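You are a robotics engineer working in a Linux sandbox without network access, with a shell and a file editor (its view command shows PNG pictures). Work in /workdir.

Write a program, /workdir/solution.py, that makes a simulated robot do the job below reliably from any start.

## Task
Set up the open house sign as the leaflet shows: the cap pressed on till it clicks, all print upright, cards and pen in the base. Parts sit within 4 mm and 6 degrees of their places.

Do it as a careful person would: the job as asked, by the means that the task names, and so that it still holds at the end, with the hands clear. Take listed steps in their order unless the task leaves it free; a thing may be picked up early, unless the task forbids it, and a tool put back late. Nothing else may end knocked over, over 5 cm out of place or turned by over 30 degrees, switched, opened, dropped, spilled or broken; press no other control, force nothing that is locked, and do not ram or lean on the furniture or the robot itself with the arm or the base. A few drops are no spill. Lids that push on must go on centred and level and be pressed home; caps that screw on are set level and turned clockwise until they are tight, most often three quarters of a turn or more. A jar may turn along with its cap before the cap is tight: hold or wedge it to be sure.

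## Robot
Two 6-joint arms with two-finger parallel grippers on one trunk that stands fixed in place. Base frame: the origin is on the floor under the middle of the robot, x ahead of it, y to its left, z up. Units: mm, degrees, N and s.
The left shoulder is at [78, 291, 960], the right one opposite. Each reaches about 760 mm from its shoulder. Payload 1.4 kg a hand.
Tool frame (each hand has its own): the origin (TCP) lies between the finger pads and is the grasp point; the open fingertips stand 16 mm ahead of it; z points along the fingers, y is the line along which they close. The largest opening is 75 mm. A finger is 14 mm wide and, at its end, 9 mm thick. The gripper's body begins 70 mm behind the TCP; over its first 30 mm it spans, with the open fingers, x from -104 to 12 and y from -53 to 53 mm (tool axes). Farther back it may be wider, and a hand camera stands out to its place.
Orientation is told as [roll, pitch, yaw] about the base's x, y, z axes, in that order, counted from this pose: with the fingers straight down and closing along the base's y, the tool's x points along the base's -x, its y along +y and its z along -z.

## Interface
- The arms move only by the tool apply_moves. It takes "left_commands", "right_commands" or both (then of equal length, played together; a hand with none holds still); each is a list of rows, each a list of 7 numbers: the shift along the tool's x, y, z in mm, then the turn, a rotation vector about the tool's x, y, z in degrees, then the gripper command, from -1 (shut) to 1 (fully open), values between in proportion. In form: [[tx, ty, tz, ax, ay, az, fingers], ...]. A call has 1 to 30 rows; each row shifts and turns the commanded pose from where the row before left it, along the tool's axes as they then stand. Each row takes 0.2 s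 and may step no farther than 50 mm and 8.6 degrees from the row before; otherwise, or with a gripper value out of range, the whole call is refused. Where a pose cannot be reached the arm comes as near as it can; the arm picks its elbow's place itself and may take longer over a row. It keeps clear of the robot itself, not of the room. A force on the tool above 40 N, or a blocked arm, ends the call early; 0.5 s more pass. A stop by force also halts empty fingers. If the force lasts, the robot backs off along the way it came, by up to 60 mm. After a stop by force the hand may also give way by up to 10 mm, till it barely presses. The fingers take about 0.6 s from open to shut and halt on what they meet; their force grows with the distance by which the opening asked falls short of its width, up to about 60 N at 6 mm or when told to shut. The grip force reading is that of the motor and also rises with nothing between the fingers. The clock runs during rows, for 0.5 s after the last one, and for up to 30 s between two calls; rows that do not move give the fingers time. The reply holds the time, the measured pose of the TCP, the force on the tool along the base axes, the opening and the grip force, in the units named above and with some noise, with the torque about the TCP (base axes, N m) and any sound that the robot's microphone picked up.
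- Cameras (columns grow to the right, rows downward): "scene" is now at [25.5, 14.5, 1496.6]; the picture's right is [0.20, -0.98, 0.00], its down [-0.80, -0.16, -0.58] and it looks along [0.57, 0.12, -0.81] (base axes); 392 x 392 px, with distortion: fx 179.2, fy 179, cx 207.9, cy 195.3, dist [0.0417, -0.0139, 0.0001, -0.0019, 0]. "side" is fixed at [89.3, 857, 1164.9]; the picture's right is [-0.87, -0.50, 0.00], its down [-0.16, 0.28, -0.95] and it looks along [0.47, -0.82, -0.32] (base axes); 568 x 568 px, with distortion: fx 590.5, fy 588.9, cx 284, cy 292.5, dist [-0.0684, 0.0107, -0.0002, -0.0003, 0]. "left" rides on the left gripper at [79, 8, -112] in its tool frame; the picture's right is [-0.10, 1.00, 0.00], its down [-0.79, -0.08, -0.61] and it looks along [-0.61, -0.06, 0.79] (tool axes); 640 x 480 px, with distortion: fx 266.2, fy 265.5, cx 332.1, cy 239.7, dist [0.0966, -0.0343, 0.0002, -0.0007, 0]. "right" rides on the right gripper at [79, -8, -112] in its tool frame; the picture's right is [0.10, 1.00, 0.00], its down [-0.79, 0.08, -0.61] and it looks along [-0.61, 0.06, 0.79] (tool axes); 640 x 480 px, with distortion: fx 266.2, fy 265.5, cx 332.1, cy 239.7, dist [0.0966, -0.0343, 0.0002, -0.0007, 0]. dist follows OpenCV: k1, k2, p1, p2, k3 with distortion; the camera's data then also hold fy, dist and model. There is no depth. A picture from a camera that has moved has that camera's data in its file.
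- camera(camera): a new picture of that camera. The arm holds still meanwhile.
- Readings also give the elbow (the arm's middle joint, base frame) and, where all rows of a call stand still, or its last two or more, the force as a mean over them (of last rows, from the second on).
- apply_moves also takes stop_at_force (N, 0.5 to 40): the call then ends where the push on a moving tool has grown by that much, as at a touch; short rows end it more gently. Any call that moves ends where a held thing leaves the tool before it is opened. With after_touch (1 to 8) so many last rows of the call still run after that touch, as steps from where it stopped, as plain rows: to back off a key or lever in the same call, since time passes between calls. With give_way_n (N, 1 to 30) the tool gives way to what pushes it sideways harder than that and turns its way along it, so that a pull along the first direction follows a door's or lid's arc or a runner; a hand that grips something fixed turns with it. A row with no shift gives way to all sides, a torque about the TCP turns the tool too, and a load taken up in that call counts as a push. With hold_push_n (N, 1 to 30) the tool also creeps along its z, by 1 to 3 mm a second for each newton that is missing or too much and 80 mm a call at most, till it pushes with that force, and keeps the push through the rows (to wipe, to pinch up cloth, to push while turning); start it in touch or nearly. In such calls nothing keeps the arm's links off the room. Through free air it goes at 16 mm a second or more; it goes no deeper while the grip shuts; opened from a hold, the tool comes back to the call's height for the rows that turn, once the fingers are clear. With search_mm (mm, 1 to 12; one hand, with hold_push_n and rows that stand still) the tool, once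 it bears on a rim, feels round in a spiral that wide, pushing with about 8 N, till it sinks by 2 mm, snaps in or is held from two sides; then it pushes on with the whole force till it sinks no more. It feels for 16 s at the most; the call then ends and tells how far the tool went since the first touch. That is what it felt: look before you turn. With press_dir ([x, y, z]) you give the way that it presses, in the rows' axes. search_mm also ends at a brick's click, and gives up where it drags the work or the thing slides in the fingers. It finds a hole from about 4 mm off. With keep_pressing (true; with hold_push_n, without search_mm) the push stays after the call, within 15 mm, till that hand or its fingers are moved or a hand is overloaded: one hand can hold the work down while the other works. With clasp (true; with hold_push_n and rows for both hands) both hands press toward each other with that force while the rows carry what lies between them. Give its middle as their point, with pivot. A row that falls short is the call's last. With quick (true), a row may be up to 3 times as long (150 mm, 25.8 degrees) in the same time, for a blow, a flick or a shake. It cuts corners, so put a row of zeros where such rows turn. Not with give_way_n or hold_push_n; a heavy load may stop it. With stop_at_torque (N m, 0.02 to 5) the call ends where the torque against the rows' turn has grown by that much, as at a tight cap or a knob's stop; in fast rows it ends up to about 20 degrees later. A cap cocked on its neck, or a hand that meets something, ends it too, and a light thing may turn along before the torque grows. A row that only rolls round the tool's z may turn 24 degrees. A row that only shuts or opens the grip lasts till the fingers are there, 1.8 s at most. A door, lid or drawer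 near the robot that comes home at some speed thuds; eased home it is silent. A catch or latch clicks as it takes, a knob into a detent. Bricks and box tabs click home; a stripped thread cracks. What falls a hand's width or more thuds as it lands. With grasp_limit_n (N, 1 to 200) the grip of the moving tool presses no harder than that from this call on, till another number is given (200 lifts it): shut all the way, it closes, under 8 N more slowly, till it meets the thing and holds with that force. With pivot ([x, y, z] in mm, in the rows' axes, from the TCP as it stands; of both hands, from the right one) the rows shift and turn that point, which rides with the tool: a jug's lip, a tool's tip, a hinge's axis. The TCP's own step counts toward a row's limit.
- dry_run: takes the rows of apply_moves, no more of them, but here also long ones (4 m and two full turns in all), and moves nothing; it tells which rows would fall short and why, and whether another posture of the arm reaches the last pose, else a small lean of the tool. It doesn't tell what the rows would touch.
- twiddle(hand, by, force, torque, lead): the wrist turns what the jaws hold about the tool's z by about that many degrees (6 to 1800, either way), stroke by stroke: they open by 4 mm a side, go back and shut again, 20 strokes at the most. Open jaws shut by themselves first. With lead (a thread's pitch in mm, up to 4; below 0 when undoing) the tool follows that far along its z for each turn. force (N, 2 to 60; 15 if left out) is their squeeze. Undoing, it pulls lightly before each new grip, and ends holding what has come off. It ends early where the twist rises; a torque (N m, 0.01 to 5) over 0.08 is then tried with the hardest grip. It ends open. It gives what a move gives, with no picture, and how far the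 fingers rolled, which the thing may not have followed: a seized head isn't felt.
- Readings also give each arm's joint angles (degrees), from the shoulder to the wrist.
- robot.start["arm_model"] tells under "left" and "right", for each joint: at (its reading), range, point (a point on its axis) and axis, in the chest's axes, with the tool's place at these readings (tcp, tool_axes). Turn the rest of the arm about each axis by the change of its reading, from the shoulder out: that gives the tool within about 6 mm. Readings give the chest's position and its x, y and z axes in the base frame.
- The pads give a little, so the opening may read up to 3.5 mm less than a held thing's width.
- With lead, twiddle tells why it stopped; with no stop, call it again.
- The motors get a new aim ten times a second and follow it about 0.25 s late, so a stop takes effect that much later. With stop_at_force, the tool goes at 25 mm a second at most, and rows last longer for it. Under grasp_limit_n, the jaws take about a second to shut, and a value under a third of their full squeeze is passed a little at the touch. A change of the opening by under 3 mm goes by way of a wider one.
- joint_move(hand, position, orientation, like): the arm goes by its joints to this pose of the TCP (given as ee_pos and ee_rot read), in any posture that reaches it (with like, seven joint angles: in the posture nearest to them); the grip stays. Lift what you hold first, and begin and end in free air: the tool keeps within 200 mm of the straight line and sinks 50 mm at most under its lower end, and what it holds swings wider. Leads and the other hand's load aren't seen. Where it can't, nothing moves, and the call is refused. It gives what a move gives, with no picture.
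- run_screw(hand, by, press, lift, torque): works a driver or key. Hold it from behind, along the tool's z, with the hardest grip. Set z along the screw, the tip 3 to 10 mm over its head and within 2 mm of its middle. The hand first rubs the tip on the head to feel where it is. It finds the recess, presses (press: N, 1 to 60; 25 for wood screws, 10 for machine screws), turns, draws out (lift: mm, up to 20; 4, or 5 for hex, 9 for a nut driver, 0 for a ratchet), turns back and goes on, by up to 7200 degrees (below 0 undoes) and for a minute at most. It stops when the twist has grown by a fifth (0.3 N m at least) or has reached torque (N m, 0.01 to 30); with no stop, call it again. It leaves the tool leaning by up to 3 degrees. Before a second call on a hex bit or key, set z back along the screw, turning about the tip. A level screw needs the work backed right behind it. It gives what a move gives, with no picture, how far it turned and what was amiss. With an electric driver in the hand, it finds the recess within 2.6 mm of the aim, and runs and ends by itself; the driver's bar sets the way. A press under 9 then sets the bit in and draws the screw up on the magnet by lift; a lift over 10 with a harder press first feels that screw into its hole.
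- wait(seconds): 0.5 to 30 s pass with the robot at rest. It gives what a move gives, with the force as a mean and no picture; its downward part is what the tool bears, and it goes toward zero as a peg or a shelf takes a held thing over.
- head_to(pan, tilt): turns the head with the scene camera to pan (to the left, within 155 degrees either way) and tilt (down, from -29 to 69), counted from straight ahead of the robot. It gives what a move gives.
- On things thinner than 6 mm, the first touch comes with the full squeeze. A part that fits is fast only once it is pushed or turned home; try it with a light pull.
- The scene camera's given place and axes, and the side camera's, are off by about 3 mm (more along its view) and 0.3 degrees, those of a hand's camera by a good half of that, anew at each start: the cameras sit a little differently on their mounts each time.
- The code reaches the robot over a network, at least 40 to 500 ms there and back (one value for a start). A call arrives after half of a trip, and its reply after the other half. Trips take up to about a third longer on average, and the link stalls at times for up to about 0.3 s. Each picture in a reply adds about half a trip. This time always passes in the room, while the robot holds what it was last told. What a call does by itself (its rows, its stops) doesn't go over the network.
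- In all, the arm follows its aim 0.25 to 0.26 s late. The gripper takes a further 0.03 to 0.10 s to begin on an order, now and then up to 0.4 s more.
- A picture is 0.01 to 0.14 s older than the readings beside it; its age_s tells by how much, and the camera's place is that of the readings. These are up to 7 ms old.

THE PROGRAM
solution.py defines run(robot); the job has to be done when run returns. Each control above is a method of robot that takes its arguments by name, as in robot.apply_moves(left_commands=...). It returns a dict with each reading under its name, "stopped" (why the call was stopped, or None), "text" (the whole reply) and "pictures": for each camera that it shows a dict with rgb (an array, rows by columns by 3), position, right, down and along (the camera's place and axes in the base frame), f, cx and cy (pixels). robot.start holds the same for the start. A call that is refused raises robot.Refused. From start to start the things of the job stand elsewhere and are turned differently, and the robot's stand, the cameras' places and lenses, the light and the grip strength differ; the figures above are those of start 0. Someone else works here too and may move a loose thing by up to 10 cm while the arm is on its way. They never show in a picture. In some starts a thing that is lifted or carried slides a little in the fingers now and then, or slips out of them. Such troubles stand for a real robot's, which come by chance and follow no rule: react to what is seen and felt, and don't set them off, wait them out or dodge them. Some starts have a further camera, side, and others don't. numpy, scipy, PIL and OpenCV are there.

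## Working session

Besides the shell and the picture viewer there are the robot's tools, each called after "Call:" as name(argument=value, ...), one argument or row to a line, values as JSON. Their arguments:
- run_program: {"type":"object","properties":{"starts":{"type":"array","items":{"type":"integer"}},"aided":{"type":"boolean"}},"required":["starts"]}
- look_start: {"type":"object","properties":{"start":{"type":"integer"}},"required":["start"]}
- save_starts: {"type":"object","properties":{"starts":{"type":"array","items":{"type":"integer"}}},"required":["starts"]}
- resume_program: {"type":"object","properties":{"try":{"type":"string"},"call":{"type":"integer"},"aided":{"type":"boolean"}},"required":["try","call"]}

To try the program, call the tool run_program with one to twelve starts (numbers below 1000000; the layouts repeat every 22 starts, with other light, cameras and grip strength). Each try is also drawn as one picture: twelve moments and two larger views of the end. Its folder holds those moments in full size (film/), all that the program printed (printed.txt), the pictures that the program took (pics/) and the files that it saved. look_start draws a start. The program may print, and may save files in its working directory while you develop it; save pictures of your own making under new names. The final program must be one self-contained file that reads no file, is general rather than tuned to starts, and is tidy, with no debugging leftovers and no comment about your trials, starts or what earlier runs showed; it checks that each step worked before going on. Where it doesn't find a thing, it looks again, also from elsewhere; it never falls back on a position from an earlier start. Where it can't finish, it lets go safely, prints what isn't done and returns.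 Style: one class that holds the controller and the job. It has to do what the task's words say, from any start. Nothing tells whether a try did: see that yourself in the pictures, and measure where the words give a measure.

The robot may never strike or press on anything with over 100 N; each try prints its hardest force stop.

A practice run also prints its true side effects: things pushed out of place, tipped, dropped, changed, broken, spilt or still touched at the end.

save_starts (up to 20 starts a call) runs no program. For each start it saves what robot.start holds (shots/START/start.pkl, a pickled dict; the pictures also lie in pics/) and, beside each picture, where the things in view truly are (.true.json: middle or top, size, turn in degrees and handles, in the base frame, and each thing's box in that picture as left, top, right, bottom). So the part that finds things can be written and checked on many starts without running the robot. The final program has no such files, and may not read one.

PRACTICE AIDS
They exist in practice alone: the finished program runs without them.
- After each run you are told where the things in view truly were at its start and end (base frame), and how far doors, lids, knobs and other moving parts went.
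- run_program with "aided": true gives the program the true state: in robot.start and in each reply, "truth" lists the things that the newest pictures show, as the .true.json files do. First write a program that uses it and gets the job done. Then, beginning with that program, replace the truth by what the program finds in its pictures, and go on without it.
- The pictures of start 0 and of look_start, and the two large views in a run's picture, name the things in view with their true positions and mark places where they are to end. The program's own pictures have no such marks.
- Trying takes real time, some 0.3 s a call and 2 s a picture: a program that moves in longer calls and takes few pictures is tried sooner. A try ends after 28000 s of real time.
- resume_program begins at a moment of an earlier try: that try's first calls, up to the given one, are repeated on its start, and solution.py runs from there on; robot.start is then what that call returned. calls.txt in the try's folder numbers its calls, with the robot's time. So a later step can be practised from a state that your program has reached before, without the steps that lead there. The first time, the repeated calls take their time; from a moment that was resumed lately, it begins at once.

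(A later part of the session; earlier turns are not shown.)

```bash
cd /workdir; cat src/e_class.py
```

```text
class Setback(Exception):
    """A step did not work out."""


class SignSetter:
    def __init__(self, robot):
        self.robot = robot
        self.rng = np.random.default_rng(1)
        self.q, self.aim, self.width = {}, {}, {}
        self.opening = dict.fromkeys(HANDS, OPEN)
        self.trail = {hand: np.array([[0, -.2, -.2, 0, 0, 0]] * 2) for hand in HANDS}
        self.pose, self.held_by = {}, {}
        self.table_colour, self.cameras = {}, {}
        self.sign, self.clicked = ['base'], False
        self.start_filter()
        self.read(robot.start)

    # ------------------------------------------------------------ the estimate

    def start_filter(self):
        """The state holds the errors of each arm and camera, and a small twist for each thing."""
        bend = np.radians([[0] * 6, [.03, .05, .05, .3, .15, .15], [.12, 0, 0, .03, .17, .12]])
        bend_spread = np.radians([[2] * 6, [.02, .03, .03, .15, .12, .1], [.05] * 6])
        self.wobble = spread(.4, .1)
        priors = {('scene', 'lens'): (0, spread((3, 3, 5), .35))}
        for hand in HANDS:
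            priors.update({(hand, 'joints'): (bend.ravel(), bend_spread.ravel()), (hand, 'stand'): (0, spread(9, .8)),
                           (hand, 'tool'): (0, spread(1, .4)), (hand, 'wobble'): (0, self.wobble),
                           (hand, 'lens'): (0, spread((1.2, 1.2, 2), .2))})
        priors.update({name: (0, np.zeros(6)) for name in SHAPES})
        ends = np.cumsum([len(sigma) for _, sigma in priors.values()])
        self.slot = {key: slice(end - len(priors[key][1]), end) for key, end in zip(priors, ends)}
        self.state = np.concatenate([mean + 0 * sigma for mean, sigma in priors.values()])
        self.covariance = np.diag(np.concatenate([sigma ** 2 for _, sigma in priors.values()]))

    def error(self, *key):
        return self.state[self.slot[key]]

    def mounts(self, hand):
        """The errors before and after the arm's joints, as poses."""
        return (shift(SHOULDER[hand]) @ motion(self.error(hand, 'stand')) @ shift(-SHOULDER[hand]),
                motion(self.error(hand, 'tool') + self.error(hand, 'wobble')))

    def loads(self, hand, q, lag):
        """What bends the joints beyond their readings: a constant, the torque and the play."""
        tool, points, axes = chain(hand, q)
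        weight = gravity_torque(points, axes, tool)
        play = -np.clip(lag / (FRICTION[0] + FRICTION[1] * abs(weight)), -1, 1)
        return np.stack(np.broadcast_arrays(1, weight - STIFFNESS * np.radians(lag), play), -2)

    def bend(self, hand, q, lag):
        return np.degrees((self.loads(hand, q, lag) * self.error(hand, 'joints').reshape(3, 6)).sum(-2))

    def lag(self, hand):
        return self.aim[hand] - self.q[hand]

    def true_chain(self, hand, q=None):
        """Like chain, for where the arm truly is at these readings or at the present ones."""
        q = self.q[hand] if q is None else q
        stand, mount = self.mounts(hand)
        tool, points, axes = chain(hand, q + self.bend(hand, self.q[hand], self.lag(hand)))
        return stand @ tool @ mount, carry(stand, points), axes @ stand[:3, :3].T

    def tool(self, hand):
        return self.true_chain(hand)[0]

    def joints_for(self, hand, tools, exact=False):
        """Readings that put the tool truly at these poses, and the room left to the joints' limits."""
        stand, mount = self.mounts(hand)
        bent, stretch = solve_joints(hand, inverse(stand) @ tools @ inverse(mount))
        q = bent - self.bend(hand, self.q[hand], self.lag(hand))
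        if exact:
            q = bent - self.bend(hand, q, self.lag(hand))
        return q, np.minimum(np.minimum(q - LIMITS[:, 0], LIMITS[:, 1] - q).min(-1), stretch / 2)

    def where(self, name):
        return self.tool(self.held_by[name]) @ self.pose[name] if name in self.held_by else self.pose[name]

    def things(self, *but):
        return {name: self.where(name) for name in self.pose if name not in but}

    def load_of(self, hand):
        return next((name for name, holder in self.held_by.items() if holder == hand), None)

    def sensitivity(self, hand, key, pose):
        """The twist, in the base frame, per state of the thing at pose that rides on this hand, if any."""
        rates = np.zeros((6, len(self.state)))
        rates[:, self.slot[key]] = adjoint(pose)
        if hand in HANDS:
            tool, points, axes = self.true_chain(hand)
            screws = np.vstack([np.cross(points, axes).T, axes.T])
            rates[:, self.slot[hand, 'joints']] = np.hstack([screws * load for load in
                                                             self.loads(hand, self.q[hand], self.lag(hand))])
            rates[:, self.slot[hand, 'stand']] = adjoint(shift(SHOULDER[hand]))
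            rates[:, self.slot[hand, 'tool']] = rates[:, self.slot[hand, 'wobble']] = adjoint(tool)
        return rates

    def loosen(self, names, about, sigma):
        """These things may have moved as one, by so much in the axes of the pose about."""
        root = np.zeros((len(self.state), 6))
        for name in names:
            root[self.slot[name]] = adjoint(inverse(self.where(name)) @ about) * sigma
        self.covariance += root @ root.T

    def middle(self, name):
        return shift(carry(self.where(name), SHAPES[name].centre))

    def put(self, name, pose, sigma, hand=None):
        """Starts afresh on a thing: on the table, or at this pose in a hand."""
        self.pose[name] = pose
        self.held_by.pop(name, None)
        if hand:
            self.held_by[name] = hand
        self.covariance[self.slot[name]] = self.covariance[:, self.slot[name]] = 0
        self.loosen([name], self.tool(hand) @ shift(8 * Z) if hand else self.middle(name), sigma)

    def relabel(self, name, symmetry):
        """Takes another of a symmetric part's frames for its own."""
        slot, change = self.slot[name], adjoint(inverse(symmetry))
        self.pose[name] = self.pose[name] @ symmetry
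        self.covariance[slot] = change @ self.covariance[slot]
        self.covariance[:, slot] = self.covariance[:, slot] @ change.T

    def doubt(self, name, other, point):
        """The covariance of the twist, about the point, between two things."""
        own, theirs = [self.sensitivity(self.held_by.get(each), each, self.where(each)) for each in (name, other)]
        rates = adjoint(shift(-point)) @ (own - theirs)
        return rates @ self.covariance @ rates.T

    def read(self, reply):
        """Takes in the readings; the tool's pose refines the rounded joint angles."""
        self.reply = reply
        self.clicked |= any(sound in str(reply.get('heard')) for sound in ('snap', 'click'))
        for hand in HANDS:
            q = np.delete(reply[hand + '_joint angles'], 2)
            tool = chain(hand, q)[0]
            told = Rotation.from_euler('xyz', reply[hand + '_ee_rot'], degrees=True).as_matrix() @ FINGERS_DOWN
            miss = np.r_[reply[hand + '_ee_pos'] - tool[:3, 3], Rotation.from_matrix(told @ tool[:3, :3].T).as_rotvec()]
            noise = spread(.06, .03)
            rates = np.radians(jacobian(hand, q, tool[:3, 3])) / noise[:, None]
            q = q + np.linalg.solve(rates.T @ rates + np.eye(6) / .03 ** 2, rates.T @ (miss / noise))
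            kept = np.exp(-np.linalg.norm(q - self.q.get(hand, q)) / 30)
            slot = self.slot[hand, 'wobble']
            self.state[slot] *= kept
            self.covariance[slot] *= kept
            self.covariance[:, slot] *= kept
            self.covariance[slot, slot] += np.diag(self.wobble ** 2) * (1 - kept ** 2)
            self.q[hand], self.width[hand] = q, reply[hand + '_gripper_width']

    # ------------------------------------------------------------ seeing

    def snap(self, camera):
        picture = develop(dict(self.robot.camera(camera=camera)['pictures'][camera], camera=camera))
        told = frame(np.array(picture['position']), picture['along'], picture['right'])
        picture['mount'] = inverse(chain(camera, self.q[camera])[0]) @ told if camera in HANDS else told
        self.cameras[camera] = picture
        return picture

    def lens(self, picture):
        camera = picture['camera']
        mount = picture['mount'] @ motion(self.error(camera, 'lens'))
        return self.tool(camera) @ mount if camera in HANDS else mount

    def blinds(self, *but, **tools):
        """All the solids that can hide something, with the tools where they are or are said to be."""
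        hands = [placed(hand_solids(self.width[hand]), tools.get(hand, self.tool(hand))) for hand in HANDS]
        return np.vstack(hands + [placed(SHAPES[name].solids, pose) for name, pose in self.things(*but).items()])

    def track(self, picture, name):
        """Fits one thing and corrects the estimate by it. Returns the fit's quality, 0 if it is out of view."""
        camera, lens, pose = picture['camera'], self.lens(picture), self.where(name)
        rates = adjoint(inverse(pose)) @ (self.sensitivity(self.held_by.get(name), name, pose)
                                          - self.sensitivity(camera, (camera, 'lens'), lens))
        blinds, about = self.blinds(name), adjoint(inverse(pose) @ self.middle(name))
        for slack, needed in ((spread(.01, .01), GOOD_FIT), (spread(2, 1.2), GOOD_FIT + .1)):
            prior = rates @ self.covariance @ rates.T + about * slack ** 2 @ about.T
            fit = align(picture, lens, SHAPES[name], pose, prior, blinds, self.rng)
            if fit is None:
                return 0
            if fit.quality > needed:
                break
        else:
            return min(fit.quality, GOOD_FIT)
        self.loosen([name], self.middle(name), slack)
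        cross = self.covariance @ rates.T
        gain = cross @ np.linalg.inv(np.eye(6) + fit.information @ prior)
        self.state += gain @ fit.evidence
        self.covariance -= gain @ fit.information @ cross.T
        self.covariance = (self.covariance + self.covariance.T) / 2
        for each in self.pose:
            self.pose[each] = self.pose[each] @ motion(self.state[self.slot[each]])
            self.state[self.slot[each]] = 0
        return fit.quality

    def look(self, camera, *last):
        """Takes a picture and tracks the parts in it, those named last. Returns it, with each fit's quality."""
        picture = self.snap(camera)
        names = [name for name in GRASPS if name in self.pose and name not in last] + list(last)
        picture['quality'] = {name: self.track(picture, name) for name in names}
        return picture

    def sees(self, camera, *names):
        """Looks, and tells whether the last thing named is where it is thought to be."""
        return self.look(camera, *names)['quality'][names[-1]] > GOOD_FIT

    def prepare_search(self, picture):
        """Notes where the picture was taken and what hides the table, and makes its colour maps."""
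        lens = picture['lens'] = self.lens(picture)
        rows, columns = picture['rgb'].shape[:2]
        grid = np.stack(np.meshgrid(np.arange(2, columns, 4), np.arange(2, rows, 4)), -1)
        lines = sight_lines(picture, lens, grid)
        picture['floor'] = lens[:3, 3] + lines * ((TABLE - 8 - lens[2, 3]) / np.minimum(lines[:, 2:], -.05))
        picture['hands'] = self.blinds(*self.pose)
        if picture['camera'] not in self.table_colour:
            x, y = picture['floor'][:, :2].T
            bare = (abs(x - 420) < 160) & (abs(y - 100) < 380) & ~hidden(lens[:3, 3], picture['floor'], picture['hands'])
            self.table_colour[picture['camera']] = np.median(picture['colour'][2::4, 2::4].reshape(-1, 3)[bare], 0)
        picture['maps'] = colour_maps(picture, self.table_colour[picture['camera']])
        return picture

    def find(self, name, pictures, rests):
        """Searches the pictures for a thing that lies in one of the rests. Returns whether it was found."""
        model, candidates = SHAPES[name], []
        others = [placed(SHAPES[other].solids, pose) for other, pose in self.things(name, *self.held_by).items()]
        for picture in pictures:
            solids = np.vstack([picture['hands']] + others)
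            rows, columns = picture['rgb'].shape[:2]
            known = hidden(picture['lens'][:3, 3], picture['floor'], solids).reshape(len(range(2, rows, 4)), -1)
            known = cv2.resize(np.uint8(known), (columns, rows), interpolation=cv2.INTER_NEAREST) > 0
            for rest in rests:
                candidates += [Record(score=score, pose=pose, picture=picture, solids=solids, known=known, rest=rest)
                               for score, pose in likely_poses(picture, picture['lens'], picture['maps'], known,
                                                               model, rest, self.rng)]
        candidates = sorted(candidates, key=lambda c: -c.score)[:8]
        for c in candidates:
            root = adjoint(inverse(c.pose) @ shift(carry(c.pose, model.centre))) * spread((5, 5, 2), (.7, .7, 4))
            fit = align(c.picture, c.picture['lens'], model, c.pose, root @ root.T, c.solids, self.rng)
            c.score = 0
            if fit:
                c.pose = fit.pose
                c.score = fit.quality * fit.count / (fit.count + 10) * colour_score(
                    c.picture, c.picture['lens'], c.picture['maps'], c.known, model, c.pose[None])[0]
        best = max(candidates, key=lambda c: c.score, default=None)
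        self.note_find(name, candidates)
        if best is None or best.score < .2:
            return False
        pose = level(name, best.pose, shift(TABLE * Z) @ best.rest)
        in_stand = name in STANDS and best.rest is AS_LAID_OUT[name]
        self.put(name, pose, spread((4, 4, .8), (1.5, 1.5, 2)) if in_stand else spread((4, 4, .2), (.05, .05, 2)))
        if in_stand:
            self.pose[STANDS[name][0]] = pose @ STANDS[name][1]
        return True

    def note_find(self, name, candidates):
        pass

    # ------------------------------------------------------------ moving

    def take_over(self, hand):
        """Makes the commanded pose known by commanding the present one."""
        q = self.aim[hand] = self.q[hand]
        tool = chain(hand, q)[0]
        rot = Rotation.from_matrix(tool[:3, :3] @ FINGERS_DOWN).as_euler('xyz', degrees=True)
        self.read(self.robot.joint_move(hand=hand, position=tool[:3, 3].tolist(), orientation=rot.tolist(),
                                        like=np.insert(q, 2, 0).tolist()))

    def send(self, hand, aims, **options):
        """Commands these joint angles, one row each or more where a step is too long. False if stopped."""
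        steps = [self.aim[hand]]
        for aim in np.clip(aims, LIMITS[:, 0] + .3, LIMITS[:, 1] - .3):
            mm, degrees = apart(chain(hand, steps[-1])[0], chain(hand, aim)[0])
            steps += list(np.linspace(steps[-1], aim, int(max(mm / 42, degrees / 7.2)) + 2)[1:])
        tools = chain(hand, np.array(steps))[0]
        rows = [(twist_of(step) / spread(1, 1)).tolist() + [2 * self.opening[hand] / OPEN - 1]
                for step in inverse(tools[:-1]) @ tools[1:]]
        for first in range(0, len(rows), 30):
            self.aim[hand] = steps[min(first + 30, len(rows))]
            self.read(self.robot.apply_moves(**{hand + '_commands': rows[first:first + 30]}, **options))
            if self.reply['stopped'] or 'short' in self.reply['text']:
                self.take_over(hand)
                return False
        return True

    def weight_aim(self, hand, q):
        """The degrees of aim that bear the weight of what the hand holds."""
        name = self.load_of(hand)
        if name is None:
            return 0 * q
        tool, points, axes = chain(hand, q)
        lever = carry(tool @ self.pose[name], SHAPES[name].centre)[..., None, :] - points
        return np.degrees((np.cross(lever, Z) * axes).sum(-1) * WEIGHT[name] / 1000 / STIFFNESS)

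    def band(self, hand, q):
        """How far the joints lag behind their aim as they slide backwards, and forwards."""
        tool, points, axes = chain(hand, q)
        width = FRICTION[0] + FRICTION[1] * abs(gravity_torque(points, axes, tool))
        return self.trail[hand] + self.weight_aim(hand, q) + (-width, width)

    def follow(self, hand, path, learn=True, extra=0):
        """Leads the joints along the path, aiming ahead by their friction. False if stopped."""
        start = anchor = self.q[hand]
        low, high = self.band(hand, start)
        side, aims = np.clip((self.lag(hand) - low) / (high - low), 0, 1), []
        for q in path:
            moving = abs(q - anchor) > .1
            side, anchor = np.where(moving, q > anchor, side), np.where(moving, q, anchor)
            low, high = self.band(hand, q)
            aims.append(q + low + side * (high - low) + extra)
        if not self.send(hand, aims + aims[-1:] * 2):
            return False
        if learn:
            surprise = np.clip(path[-1] - self.q[hand], -.8, .8) * (np.ptp(np.vstack([start, path]), axis=0) > 1)
            self.trail[hand] += surprise * (.04 + .08 * np.array([1 - side, side]))
        return True

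    def drive(self, hand, path, **options):
        if not self.follow(hand, path, **options):
            raise Setback(self.reply['stopped'])

    def glide(self, hand, goal):
        """Goes straight in joint space, starting and ending gently."""
        start = self.q[hand]
        mm, degrees = apart(chain(hand, start)[0], chain(hand, goal)[0])
        pace = .7 if self.load_of(hand) else 1.
        rows = int(max(mm / 28, degrees / 5, abs(goal - start).max() / 5) / pace) + 2
        share = np.interp(np.arange(1, rows + 1) / rows, (0, .2, .8, 1), (0, .12, .88, 1))
        self.drive(hand, start + (goal - start) * share[:, None])

    def line(self, hand, goal, step=8.):
        """Joint angles along the straight way of the tool to the goal."""
        start = self.tool(hand)
        way = twist_of(inverse(start) @ goal)
        rows = int(max(np.linalg.norm(way[:3]) / step, np.degrees(np.linalg.norm(way[3:])) / 2.5)) + 1
        path, room = self.joints_for(hand, np.array([start @ motion(way * (i + 1) / rows) for i in range(rows)]), True)
        if room.min() < -.5:
            raise Setback('the way is out of reach')
        return path

    def slide(self, hand, goal, step=8., **options):
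        self.drive(hand, self.line(hand, goal, step), **options)

    def miss(self, hand, goal, point, tolerance):
        """The twist about a point of the tool's frame that leads to the goal, and the weights to judge it by.

        The tolerance is a pose for its axes and the twist that counts as one along each of them.
        """
        tool, (about, sigma) = self.tool(hand), tolerance
        weights = np.kron(np.eye(2), about[:3, :3].T) / sigma[:, None]
        return weights @ np.r_[carry(goal, point) - carry(tool, point), twist_of(goal @ inverse(tool))[3:]], weights

    def nudge(self, hand, goal, point, tolerance, away):
        """One stroke towards the goal, by only those joints that promise the least error in spite of their jerks.

        A joint whose step is too short to free it first draws back, in the direction away.
        """
        q, (miss, weights) = self.q[hand], self.miss(hand, goal, point, tolerance)
        rates = np.radians(jacobian(hand, q + self.bend(hand, q, self.lag(hand)), carry(self.tool(hand), point)))
        subsets = np.array(list(itertools.product((0, 1), repeat=6)))[1:]
        partial = weights @ rates * subsets[:, None, :]
        steps = np.linalg.solve(np.swapaxes(partial, 1, 2) @ partial + .01 * np.eye(6), (miss @ partial)[..., None])[..., 0]
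        best = (((miss - np.einsum('sij,sj->si', partial, steps)) ** 2).sum(1) + ((partial * JERK) ** 2).sum((1, 2))).argmin()
        step, band = steps[best], self.band(hand, q)
        stuck = np.maximum(np.where(step > 0, self.lag(hand) - band[1], band[0] - self.lag(hand)), 0)
        short = (subsets[best] > 0) & (abs(step) < .4 + stuck)
        back = q + short * (step + .8 * np.where(away @ rates[:3] < 0, -1, 1))
        self.drive(hand, [back] * 2 * int(short.any()) + list(np.linspace(back, q + step, 4)[1:]), learn=False)

    def settle(self, hand, goal, point, tolerance, away):
        """Nudges the tool till it is within the tolerance, which widens as the strokes go by."""
        for leeway in np.linspace(.9, 1.9, 12):
            if np.linalg.norm(self.miss(hand, goal, point, tolerance)[0]) < leeway:
                break
            self.nudge(hand, goal, point, tolerance, away)

    def grip(self, hand, opening, **options):
        self.opening[hand] = opening
        self.send(hand, [self.aim[hand]] * 3, **options)

    # ------------------------------------------------------------ keeping clear

    def gap(self, centres, radii, things):
        """The least distance of each set of balls from the table, the robot's trunk and these things."""
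        nearest = np.minimum(centres[..., 2] - TABLE, box_distance(centres, SURROUNDINGS))
        for name, pose in things.items():
            nearest = np.minimum(nearest, box_distance(carry(inverse(pose), centres), SHAPES[name].boxes))
        return (nearest - radii).min(-1)

    def body(self, hand, q):
        """Centres and radii of the balls of arm and hand."""
        tool, points, _ = self.true_chain(hand, q)
        (fist, fist_radii), (arm, arm_radii) = placed_balls(tool, max(self.opening[hand], self.width[hand])), arm_balls(points)
        return np.concatenate([fist, arm], -2), np.r_[fist_radii, arm_radii], tool

    def clearance(self, hand, q, others=None):
        """The least distance of the arm and its load, at joint angles q, from everything else."""
        centres, radii, tool = self.body(hand, q)
        load = self.load_of(hand)
        if load:
            points = carry(tool @ self.pose[load], SHAPES[load].points)
            centres, radii = np.concatenate([centres, points], -2), np.r_[radii, np.zeros(points.shape[-2])]
        nearest = self.gap(centres, radii, self.things(load))
        for other_q in [self.q[OTHER[hand]]] if others is None else others:
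            theirs, their_radii, _ = self.body(OTHER[hand], other_q)
            squares = (centres ** 2).sum(-1)[..., None] + (theirs ** 2).sum(-1) - 2 * centres @ theirs.T
            nearest = np.minimum(nearest, (np.sqrt(squares.clip(0)) - radii[:, None] - their_radii).min((-1, -2)))
        return nearest

    def route(self, hand, goal):
        """Joint angles to pass on a free way to the goal, or None."""
        start = self.q[hand]
        ends = self.clearance(hand, np.array([start, goal]))
        if ends[1] < -3:
            return None

        def free(a, b):
            q = np.linspace(a, b, int(abs(b - a) @ (1, 1, .7, .4, .4, .2) / 2) + 3)
            near = [min(end, 25) - 2 + (.5 + max(-end, 0) / 4) * abs(q - at) @ (1, 1, .7, .4, .4, .2)
                    for end, at in zip(ends, (start, goal))]
            return (self.clearance(hand, q) > np.minimum(np.minimum(*near), 22)).all()

        if free(start, goal):
            return [goal]
        for scatter in (8, 18, 35):
            vias = start + (goal - start) * self.rng.uniform(-.1, 1.1, (400, 1))
            vias += self.rng.normal(size=(400, 6)) * scatter * (.7, 1, 1, 1.5, 1, .5)
            vias = np.clip(vias, LIMITS[:, 0] + (4, 4, 30, 4, 4, 4), LIMITS[:, 1] - 4)
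            vias = vias[self.clearance(hand, vias) > 25]
            vias = vias[np.argsort(np.linalg.norm(vias - start, axis=1) + np.linalg.norm(vias - goal, axis=1))][:60]
            firsts = []
            for via in vias:
                if free(start, via):
                    if free(via, goal):
                        return [via, goal]
                    firsts.append(via)
            lasts = [via for via in vias if free(via, goal)] if firsts else []
            for a, b in itertools.product(firsts[:6], lasts[:6]):
                if free(a, b):
                    return [a, b, goal]
        return None

    def travel(self, hand, goal):
        """Goes to these joint angles by a free way; the other hand makes room if it has to."""
        way = self.route(hand, goal)
        if way is None and not self.load_of(OTHER[hand]) and self.park(OTHER[hand]):
            way = self.route(hand, goal)
        if way is None:
            raise Setback('no free way')
        for q in way:
            self.glide(hand, q)

    def park(self, hand):
        """Takes the hand aside. Returns whether it moved."""
        way = None if abs(self.q[hand] - PARKED).max() < 5 else self.route(hand, PARKED)
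        for q in way or []:
            self.glide(hand, q)
        return way is not None
```

```bash
cd /workdir; cat src/f_plan.py src/g_work.py src/h_run.py
```

```text
    # ------------------------------------------------------------ planning

    def effort(self, hand, tools, openings, things):
        """What each series of tool poses costs; infinitely much if one is out of reach or touches something."""
        q, room = self.joints_for(hand, tools)
        room, cost = room.min(-1), np.full(tools.shape[:-3], np.inf)
        reached = np.flatnonzero(room > 3)
        for some in np.array_split(reached, len(reached) // 500 + 1) if len(reached) else []:
            some = np.unravel_index(some, cost.shape)
            centres, radii = arm_balls(chain(hand, q[some])[1])
            width = np.broadcast_to(openings, cost.shape)[some][:, None]
            gap = np.minimum(self.gap(*placed_balls(tools[some], width), things), self.gap(centres, radii + 8, things)).min(-1)
            swing = np.sin(np.radians(q[some][..., 4])).min(-1)
            cost[some] = np.where(gap > 1, 10 / room[some] + 4 / gap.clip(1) + .5 / swing, np.inf)
        return cost

    def handling(self, name, hand, poses, grips, way_out, things, among=True):
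        """The cost of each grasp for a part at each pose that leaves or arrives along way_out."""
        grasps = GRASPS[name]
        among = np.broadcast_to(among, len(grips))
        tools = poses[:, None] @ grips[among]
        series = np.stack([tools, tools @ shift(-40 * Z), shift(way_out) @ tools], -3)
        cost = np.full((len(poses), len(grips)), np.inf)
        cost[:, among] = self.effort(hand, series, grasps.opening[among], things)
        return cost

    def grips(self, name):
        """The part's grasps as poses of the tool; the one in use is given as it truly is."""
        grips = GRASPS[name].grip.copy()
        if name in self.held_by:
            grips[self.grasp] = inverse(self.pose[name])
        return grips

    def picking(self, name, things):
        """For each hand, the cost of picking the part up with each grasp."""
        grasps, others = GRASPS[name], {key: pose for key, pose in things.items() if key != name}
        return {hand: grasps.cost + self.handling(name, hand, things[name][None], grasps.reach, 45 * Z, others)[0]
                for hand in HANDS}

    def joining(self, name, things):
        """For each hand, the cost of putting the part in its place, by symmetric turn and grasp."""
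        join, others = JOINS[name], {key: pose for key, pose in things.items() if key != name}
        way_out = things[join.on][:3, :3] @ join.out * (join.depth + 20)
        return {hand: self.handling(name, hand, things[join.on] @ join.let_go @ join.turns, self.grips(name), way_out, others)
                for hand in HANDS}

    def mark_area(self):
        """The part of the table that is known to be usable: where the job's own things lie."""
        corners = np.vstack([carry(pose, SHAPES[name].corners) for name, pose in self.things('leaflet').items()])[:, :2]
        self.area = corners.min(0), corners.max(0)

    def free_places(self, name, rests, count, things, turns=(0, 360)):
        """Random poses on the table, among the job's parts, that keep clear of all things."""
        spots = self.rng.uniform(*self.area, (40 * count, 2))
        poses = shift(np.c_[spots, np.full(len(spots), TABLE)]) @ turn(Z, self.rng.uniform(*turns, len(spots)))
        poses = poses @ np.array(rests)[self.rng.integers(0, len(rests), len(spots))]
        points = carry(poses, SHAPES[name].points)
        free = ((points[..., :2] > self.area[0]) & (points[..., :2] < self.area[1])).all((1, 2))
        for other, pose in things.items():
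            if other != name:
                free[free] = box_distance(carry(inverse(pose), points[free]), SHAPES[other].boxes).min(1) > 20
        return poses[free][:count]

    def both_hold(self, name):
        """For each two grasps of a part, what it costs for both hands to hold it so at once."""
        grasps = GRASPS[name]
        centres, radii = placed_balls(self.grips(name), grasps.opening)
        gaps = np.array([(np.linalg.norm(own[:, None] - centres[:, None], axis=-1) - radii[:, None] - radii).min((1, 2))
                         for own in centres])
        return np.where(gaps > 5, 8 / gaps.clip(5), np.inf)

    def first_move(self, name, starts, ends):
        """The cheapest way from a start to an end, each a cost by hand and grasp.

        Returns the hand and grasp to start with and how that hand passes the part on: None if it goes
        straight to the end, else the pose of the part and the other hand's grasp, or None for the table.
        """
        grasps, grips, things = GRASPS[name], self.grips(name), self.things(name)
        worth, moves = dict(ends), {hand: [None] * len(grasps.grip) for hand in HANDS}
        for passes in range(4):
            hand = min(HANDS, key=lambda h: (starts[h] + worth[h]).min())
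            grasp = (starts[hand] + worth[hand]).argmin()
            if np.isfinite(starts[hand][grasp] + worth[hand][grasp]):
                return hand, grasp, moves[hand][grasp]
            if passes == 0:
                air = shift(self.rng.uniform((330, -170, 890), (560, 170, 1080), (500, 3)))
                air[:, :3, :3] = Rotation.random(len(air), random_state=self.rng).as_matrix()
                if name == 'panel':
                    air[:, :3, :3] = turn(Z, self.rng.uniform(0, 360, len(air)))[:, :3, :3]
                air = air @ shift(-SHAPES[name].centre)
                air = air[self.gap(carry(air, SHAPES[name].points), 0, things) > 40]
                table = self.free_places(name, RESTS[name][:1], 150 * (name in ('cap', 'arm', 'post')), things)
                both = self.both_hold(name)
            known = {h: np.isfinite(worth[h]) for h in HANDS}
            wanted = {h: np.isfinite(starts[h]) if passes == 0 else ~known[h] for h in HANDS}
            taking = {h: self.handling(name, h, air, grips, 0 * Z, things, known[h]) + worth[h] for h in HANDS}
            lifting = np.hstack([self.handling(name, h, table, grips, 45 * Z, things, known[h]) + worth[h]
                                 for h in HANDS]).min(1)
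            for h in HANDS:
                giving = self.handling(name, h, air, grips, 0 * Z, things, wanted[h])
                laying = self.handling(name, h, table, grips, 45 * Z, things, wanted[h]) + lifting[:, None]
                worth[h] = worth[h].copy()
                for g in np.flatnonzero(wanted[h] & ~known[h]):
                    total = giving[:, g, None] + taking[OTHER[h]] + both[g] + grasps.cost
                    at, other = np.unravel_index(total.argmin(), total.shape)
                    worth[h][g], moves[h][g] = total[at, other], (air[at], other)
                    if len(table) and laying[:, g].min() < worth[h][g]:
                        worth[h][g], moves[h][g] = laying[:, g].min(), (table[laying[:, g].argmin()], None)
        raise Setback('no way to bring it to its place')

    def outlook(self, base, bound=np.inf):
        """What the whole job would cost with the base at this pose."""
        things, total = dict(self.things(), base=base), 0
        for name, join in JOINS.items():
            picks, joins = self.picking(name, things), self.joining(name, things)
            direct = min((picks[hand] + joins[hand].min(0)).min() for hand in HANDS)
            passed_on = min(min(cost.min() for cost in picks.values()), 20) + min(cost.min() for cost in joins.values()) + 8
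            self.note_outlook(name, direct, passed_on)
            total += min(direct, passed_on)
            if total > bound:
                return np.inf
            things[name] = things[join.on] @ join.seat
        return total

    def note_outlook(self, *a):
        pass

    # ------------------------------------------------------------ watching the work

    def viewpoint(self, hand, name, other, point, others):
        """Joint angles from which this hand's camera best sees how two things lie to each other."""
        picture, count = self.cameras[hand], 6000
        away = unit(self.rng.normal(size=(count, 3)))
        away[:, 2] = abs(away[:, 2])
        ray = np.c_[self.rng.uniform((-.5, -.55), (.5, -.1), (count, 2)), np.ones(count)]
        lenses = frame(point + away * np.exp(self.rng.uniform(4.8, 6.1, (count, 1))), -away, self.rng.normal(size=(count, 3)))
        lenses = lenses @ inverse(frame(0 * Z, ray, X))
        q, room = self.joints_for(hand, lenses @ inverse(picture['mount']))
        distance = np.linalg.norm(lenses[:, :3, 3] - point, axis=1)
        usable = np.flatnonzero(room > 5)[:700]
        usable = usable[self.clearance(hand, q[usable], others) > 28]
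        way = abs(q - self.q[hand]) @ (1, 1, .7, .4, .4, .2)
        usable = usable[np.argsort((distance + .7 * way + self.rng.uniform(0, 80, count))[usable])[:40]]
        firmness, found = np.linalg.inv(self.doubt(name, other, point) + 1e-9 * np.eye(6)), []
        for i in usable:
            noise = 0
            for each in (name, other):
                pose, blinds = self.where(each), self.blinds(each, **{hand: lenses[i] @ inverse(picture['mount'])})
                samples = edge_samples(picture, lenses[i], SHAPES[each], pose, blinds)
                slope = np.einsum('ni,nik->nk', samples.normal, samples.slope) @ adjoint(inverse(pose) @ shift(point))
                noise = noise + np.linalg.inv(slope.T * trust(samples) @ slope + np.diag(spread(30, 30) ** -2))
            found.append((size_of(np.linalg.inv(firmness + np.linalg.inv(noise))) * (1 + way[i] / 1000), i))
        return [q[i] for _, i in sorted(found)[:4]]

    def watch(self, hand, name, other, point, others):
        """Takes this free hand to where it sees both things, clear of the other arm at those joint angles."""
        self.opening[hand] = OPEN
        for q in self.viewpoint(hand, name, other, point, others):
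            way = self.route(hand, q)
            if way:
                for via in way:
                    self.glide(hand, via)
                return

    def may_have_slid(self, name, share=1.):
        hand = self.held_by[name]
        angles = (5, 8, 5) if name == 'panel' else (.7, 5, .7)
        self.loosen([name], self.tool(hand) @ shift(8 * Z), spread((3, .2, 3), angles) * share)

    def may_have_moved(self, name, share=1.):
        if name in self.held_by:
            self.may_have_slid(name, share)
        elif name in self.sign:
            self.loosen(self.sign, self.middle('base'), spread((2, 2, .1), (.05, .05, 1)) * share)
            self.may_have_rocked(share)
        else:
            self.loosen([name], self.middle(name), spread((4, 4, .2), (.2, .2, 2)) * share)

    def may_have_rocked(self, share=1.):
        """Each part of the sign has some play in its join, and takes along those that it bears."""
        for name in self.sign[1:]:
            borne = [each for each in self.sign if name in lineage(each)]
            about = self.where(name) @ shift(JOINS[name].mouth + 12 * Z * (name != 'panel'))
            self.loosen(borne, about, spread(.2, JOINS[name].play) * share)

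    # ------------------------------------------------------------ handling

    def take(self, name, hand, grasp):
        """Grips a part that lies somewhere or is in the other hand, and frees it."""
        grasps, giver = GRASPS[name], self.held_by.get(name)

        def goal(back):
            return self.where(name) @ (grasps.grip if giver else grasps.reach)[grasp] @ shift(-back * Z)

        self.opening[hand] = grasps.opening[grasp]
        self.travel(hand, self.joints_for(hand, goal(40), True)[0])
        self.may_have_moved(name)
        for back in (20, 0):
            if not self.sees(hand, name):
                raise Setback('it is not where it was')
            if giver:
                self.look(giver, name)
            self.slide(hand, goal(back), 5)
        self.look(hand, name)
        self.settle(hand, goal(0), 12 * Z, (goal(0), spread(2, 5)), -goal(0)[:3, 2])
        seen = twist_of(inverse(goal(0)) @ self.tool(hand))
        self.grip(hand, 0)
        if not -4.5 < self.width[hand] - grasps.width[grasp] < 2.5 or self.width[hand] < .5:
            self.grip(hand, grasps.opening[grasp])
            self.slide(hand, goal(40))
            raise Setback('the grip missed')
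        if giver:
            self.grip(giver, grasps.opening[self.grasp])
        self.grasp = grasp
        self.put(name, inverse(grasps.grip[grasp] @ motion(seen * (1, 0, 1, 0, 1, 0))), spread(.5, 1), hand)
        self.may_have_slid(name, .6)
        if giver:
            self.slide(giver, self.tool(giver) @ shift(-40 * Z))
        else:
            self.slide(hand, shift(45 * Z) @ self.tool(hand), 5)
        self.look(hand, name)

    def release(self, name, pose, sigma):
        """Opens the fingers and draws them back; the part stays at the pose."""
        hand = self.held_by[name]
        self.grip(hand, GRASPS[name].opening[self.grasp])
        self.put(name, pose, sigma)
        self.slide(hand, self.tool(hand) @ shift(-40 * Z), 5)

    def carry_to(self, name, pose):
        hand = self.held_by[name]
        self.travel(hand, self.joints_for(hand, pose @ inverse(self.pose[name]), True)[0])
        self.may_have_slid(name)
        self.look(hand, name)

    def lay(self, name, pose):
        """Sets the held part down on the table."""
        hand = self.held_by[name]
        self.carry_to(name, shift(45 * Z) @ pose)
        for height in (12, -3):
            self.slide(hand, shift(height * Z) @ pose @ inverse(self.pose[name]), 4, learn=False)
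        self.release(name, level(name, self.where(name), pose), spread((3, 3, .2), (.05, .05, 2)))
        self.look(hand, name)

    def offset(self, name, pose):
        """Where the part's mouth is, seen from this pose of it in its join: along the way out, and across it."""
        join = JOINS[name]
        miss = carry(inverse(self.where(join.on)) @ self.where(name), join.mouth) - carry(pose, join.mouth)
        return miss @ join.out, miss - (miss @ join.out) * join.out

    def insert(self, name):
        """Brings the held part over its place, aligns it by sight and pushes it home."""
        hand, join = self.held_by[name], JOINS[name]
        helper = OTHER[hand]
        self.relabel(name, inverse(join.turns[self.joining(name, self.things())[hand][:, self.grasp].argmin()]))

        def pose_at(out):
            return self.where(join.on) @ shift(join.out * out) @ join.let_go

        def tool_at(out):
            return pose_at(out) @ inverse(self.pose[name])

        self.may_have_moved(join.on)
        self.carry_to(name, pose_at(join.depth + 20))
        way = self.joints_for(hand, np.array([tool_at(join.depth + 20), tool_at(0), tool_at(0) @ shift(-40 * Z)]))[0]
        for _ in range(3):
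            point = carry(pose_at(join.depth), join.mouth)
            self.watch(helper, name, join.on, point, list(way))
            self.look(helper, join.on, name)
            self.slide(hand, tool_at(join.depth + 7), 5)
            if size_of(self.doubt(name, join.on, point)) < .8:
                break
        for _ in range(4):
            for _ in range(3):
                self.look(hand, join.on, name)
                self.look(helper, join.on, name)
                target = self.target(name, join.depth + 3)
                if np.linalg.norm(self.miss(hand, *target[:3])[0]) < 1.2:
                    break
                self.settle(hand, *target)
            pushed = self.push_home(name)
            self.may_have_moved(join.on, .5)
            self.may_have_slid(name, .5)
            self.look(hand, join.on, name)
            self.look(helper, join.on, name)
            along, across = self.offset(name, join.let_go)
            if self.clicked or pushed and along < 2.5 and np.linalg.norm(across) < 3.5:
                break
            self.slide(hand, tool_at(join.depth + 7), 4, learn=False)
            self.may_have_moved(join.on, .5)
        else:
            raise Setback('it does not go in')
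        self.release(name, self.where(join.on) @ join.seat, spread(1.5, 1.5))
        self.sign.append(name)
        self.may_have_rocked()
        self.look(hand, name)
        self.look(helper, name)

    def target(self, name, out):
        """What nudge needs to bring the held part to so far out from where it is let go."""
        join = JOINS[name]
        parent = self.where(join.on)
        return (parent @ shift(join.out * out) @ join.let_go @ inverse(self.pose[name]), carry(self.pose[name], join.mouth),
                (parent, join.tolerance), parent[:3, :3] @ join.out)

    def push_home(self, name):
        """Goes in step by step; where the part sticks, pushes harder and shakes it. Returns whether it is home."""
        hand, join = self.held_by[name], JOINS[name]
        force, along, self.clicked = -1, self.offset(name, join.let_go)[0], False
        while force <= join.push:
            goal, mouth, tolerance, out = self.target(name, max(along - 7, -2))
            if force <= 0:
                self.nudge(hand, goal, mouth, tolerance, out)
            else:
                angles = np.arange(20) * np.pi / 4
                circle = np.c_[np.cos(angles), np.sin(angles)] * np.sin(angles / 5)[:, None] * 1.5
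                shaken = self.joints_for(hand, shift(circle @ frame(0 * Z, out, X)[:3, :2].T) @ goal, True)[0]
                torque = -force * out @ jacobian(hand, self.q[hand], carry(self.tool(hand), mouth))[:3] / 1000
                self.drive(hand, np.vstack([self.line(hand, goal, 2), shaken]), learn=False,
                           extra=np.degrees(torque / STIFFNESS))
            self.note_push(name, force)
            before, along = along, self.offset(name, join.let_go)[0]
            if self.clicked or along < 1 and name != 'cap':
                return True
            force = -1 if before - along > 3 else force + (1 if force < 0 else 2)
        return False

    def note_push(self, name, force):
        pass

    def bring(self, name, place=None):
        """Takes a part to its place in the sign, or to a place on the table, by as many grasps as it takes."""
        for _ in range(8):
            holder, things = self.held_by.get(name), self.things(name)
            if place is None:
                ends = {hand: cost.min(0) for hand, cost in self.joining(name, things).items()}
            else:
                ends = {hand: self.handling(name, hand, place[None], self.grips(name), 45 * Z, things)[0] for hand in HANDS}
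            if holder:
                starts = {hand: np.full(len(ends[hand]), np.inf) for hand in HANDS}
                starts[holder][self.grasp] = 0
            else:
                starts = self.picking(name, self.things())
            hand, grasp, move = self.first_move(name, starts, ends)
            if not holder:
                self.take(name, hand, grasp)
            elif move is None:
                return self.insert(name) if place is None else self.lay(name, place)
            elif move[1] is None:
                self.lay(name, move[0])
            else:
                self.carry_to(name, move[0])
                self.take(name, OTHER[hand], move[1])
        raise Setback('too many grasps')

    # ------------------------------------------------------------ the job

    def survey(self, hand):
        """Pictures of this hand's side of the table from above."""
        pictures = []
        for x, y, z, tilt in ((330, 400, 1000, 0), (370, 380, 1020, 22), (370, 170, 1020, 22), (330, 150, 1000, 0)):
            y = 60 - SIDE[hand] * (y - 60)
            tool = frame(np.array([x, y, z]), carry(turn(Y, -tilt), -Z), -X)
            self.travel(hand, self.joints_for(hand, tool)[0])
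            pictures.append(self.prepare_search(self.look(hand)))
        self.park(hand)
        return pictures

    def find_everything(self):
        for hand in HANDS:
            self.take_over(hand)
        for hand in HANDS:
            self.park(hand)
        self.read(self.robot.head_to(pan=12, tilt=52))
        overview = [self.prepare_search(self.snap('scene'))]
        for name in ('leaflet', 'base'):
            self.find(name, overview, [AS_LAID_OUT[name]])
        pictures = self.survey('left') + self.survey('right')
        for name, rest in AS_LAID_OUT.items():
            if name != 'leaflet':
                self.find(name, pictures, [rest])


def run(robot):
    SignSetter(robot).find_everything()
```

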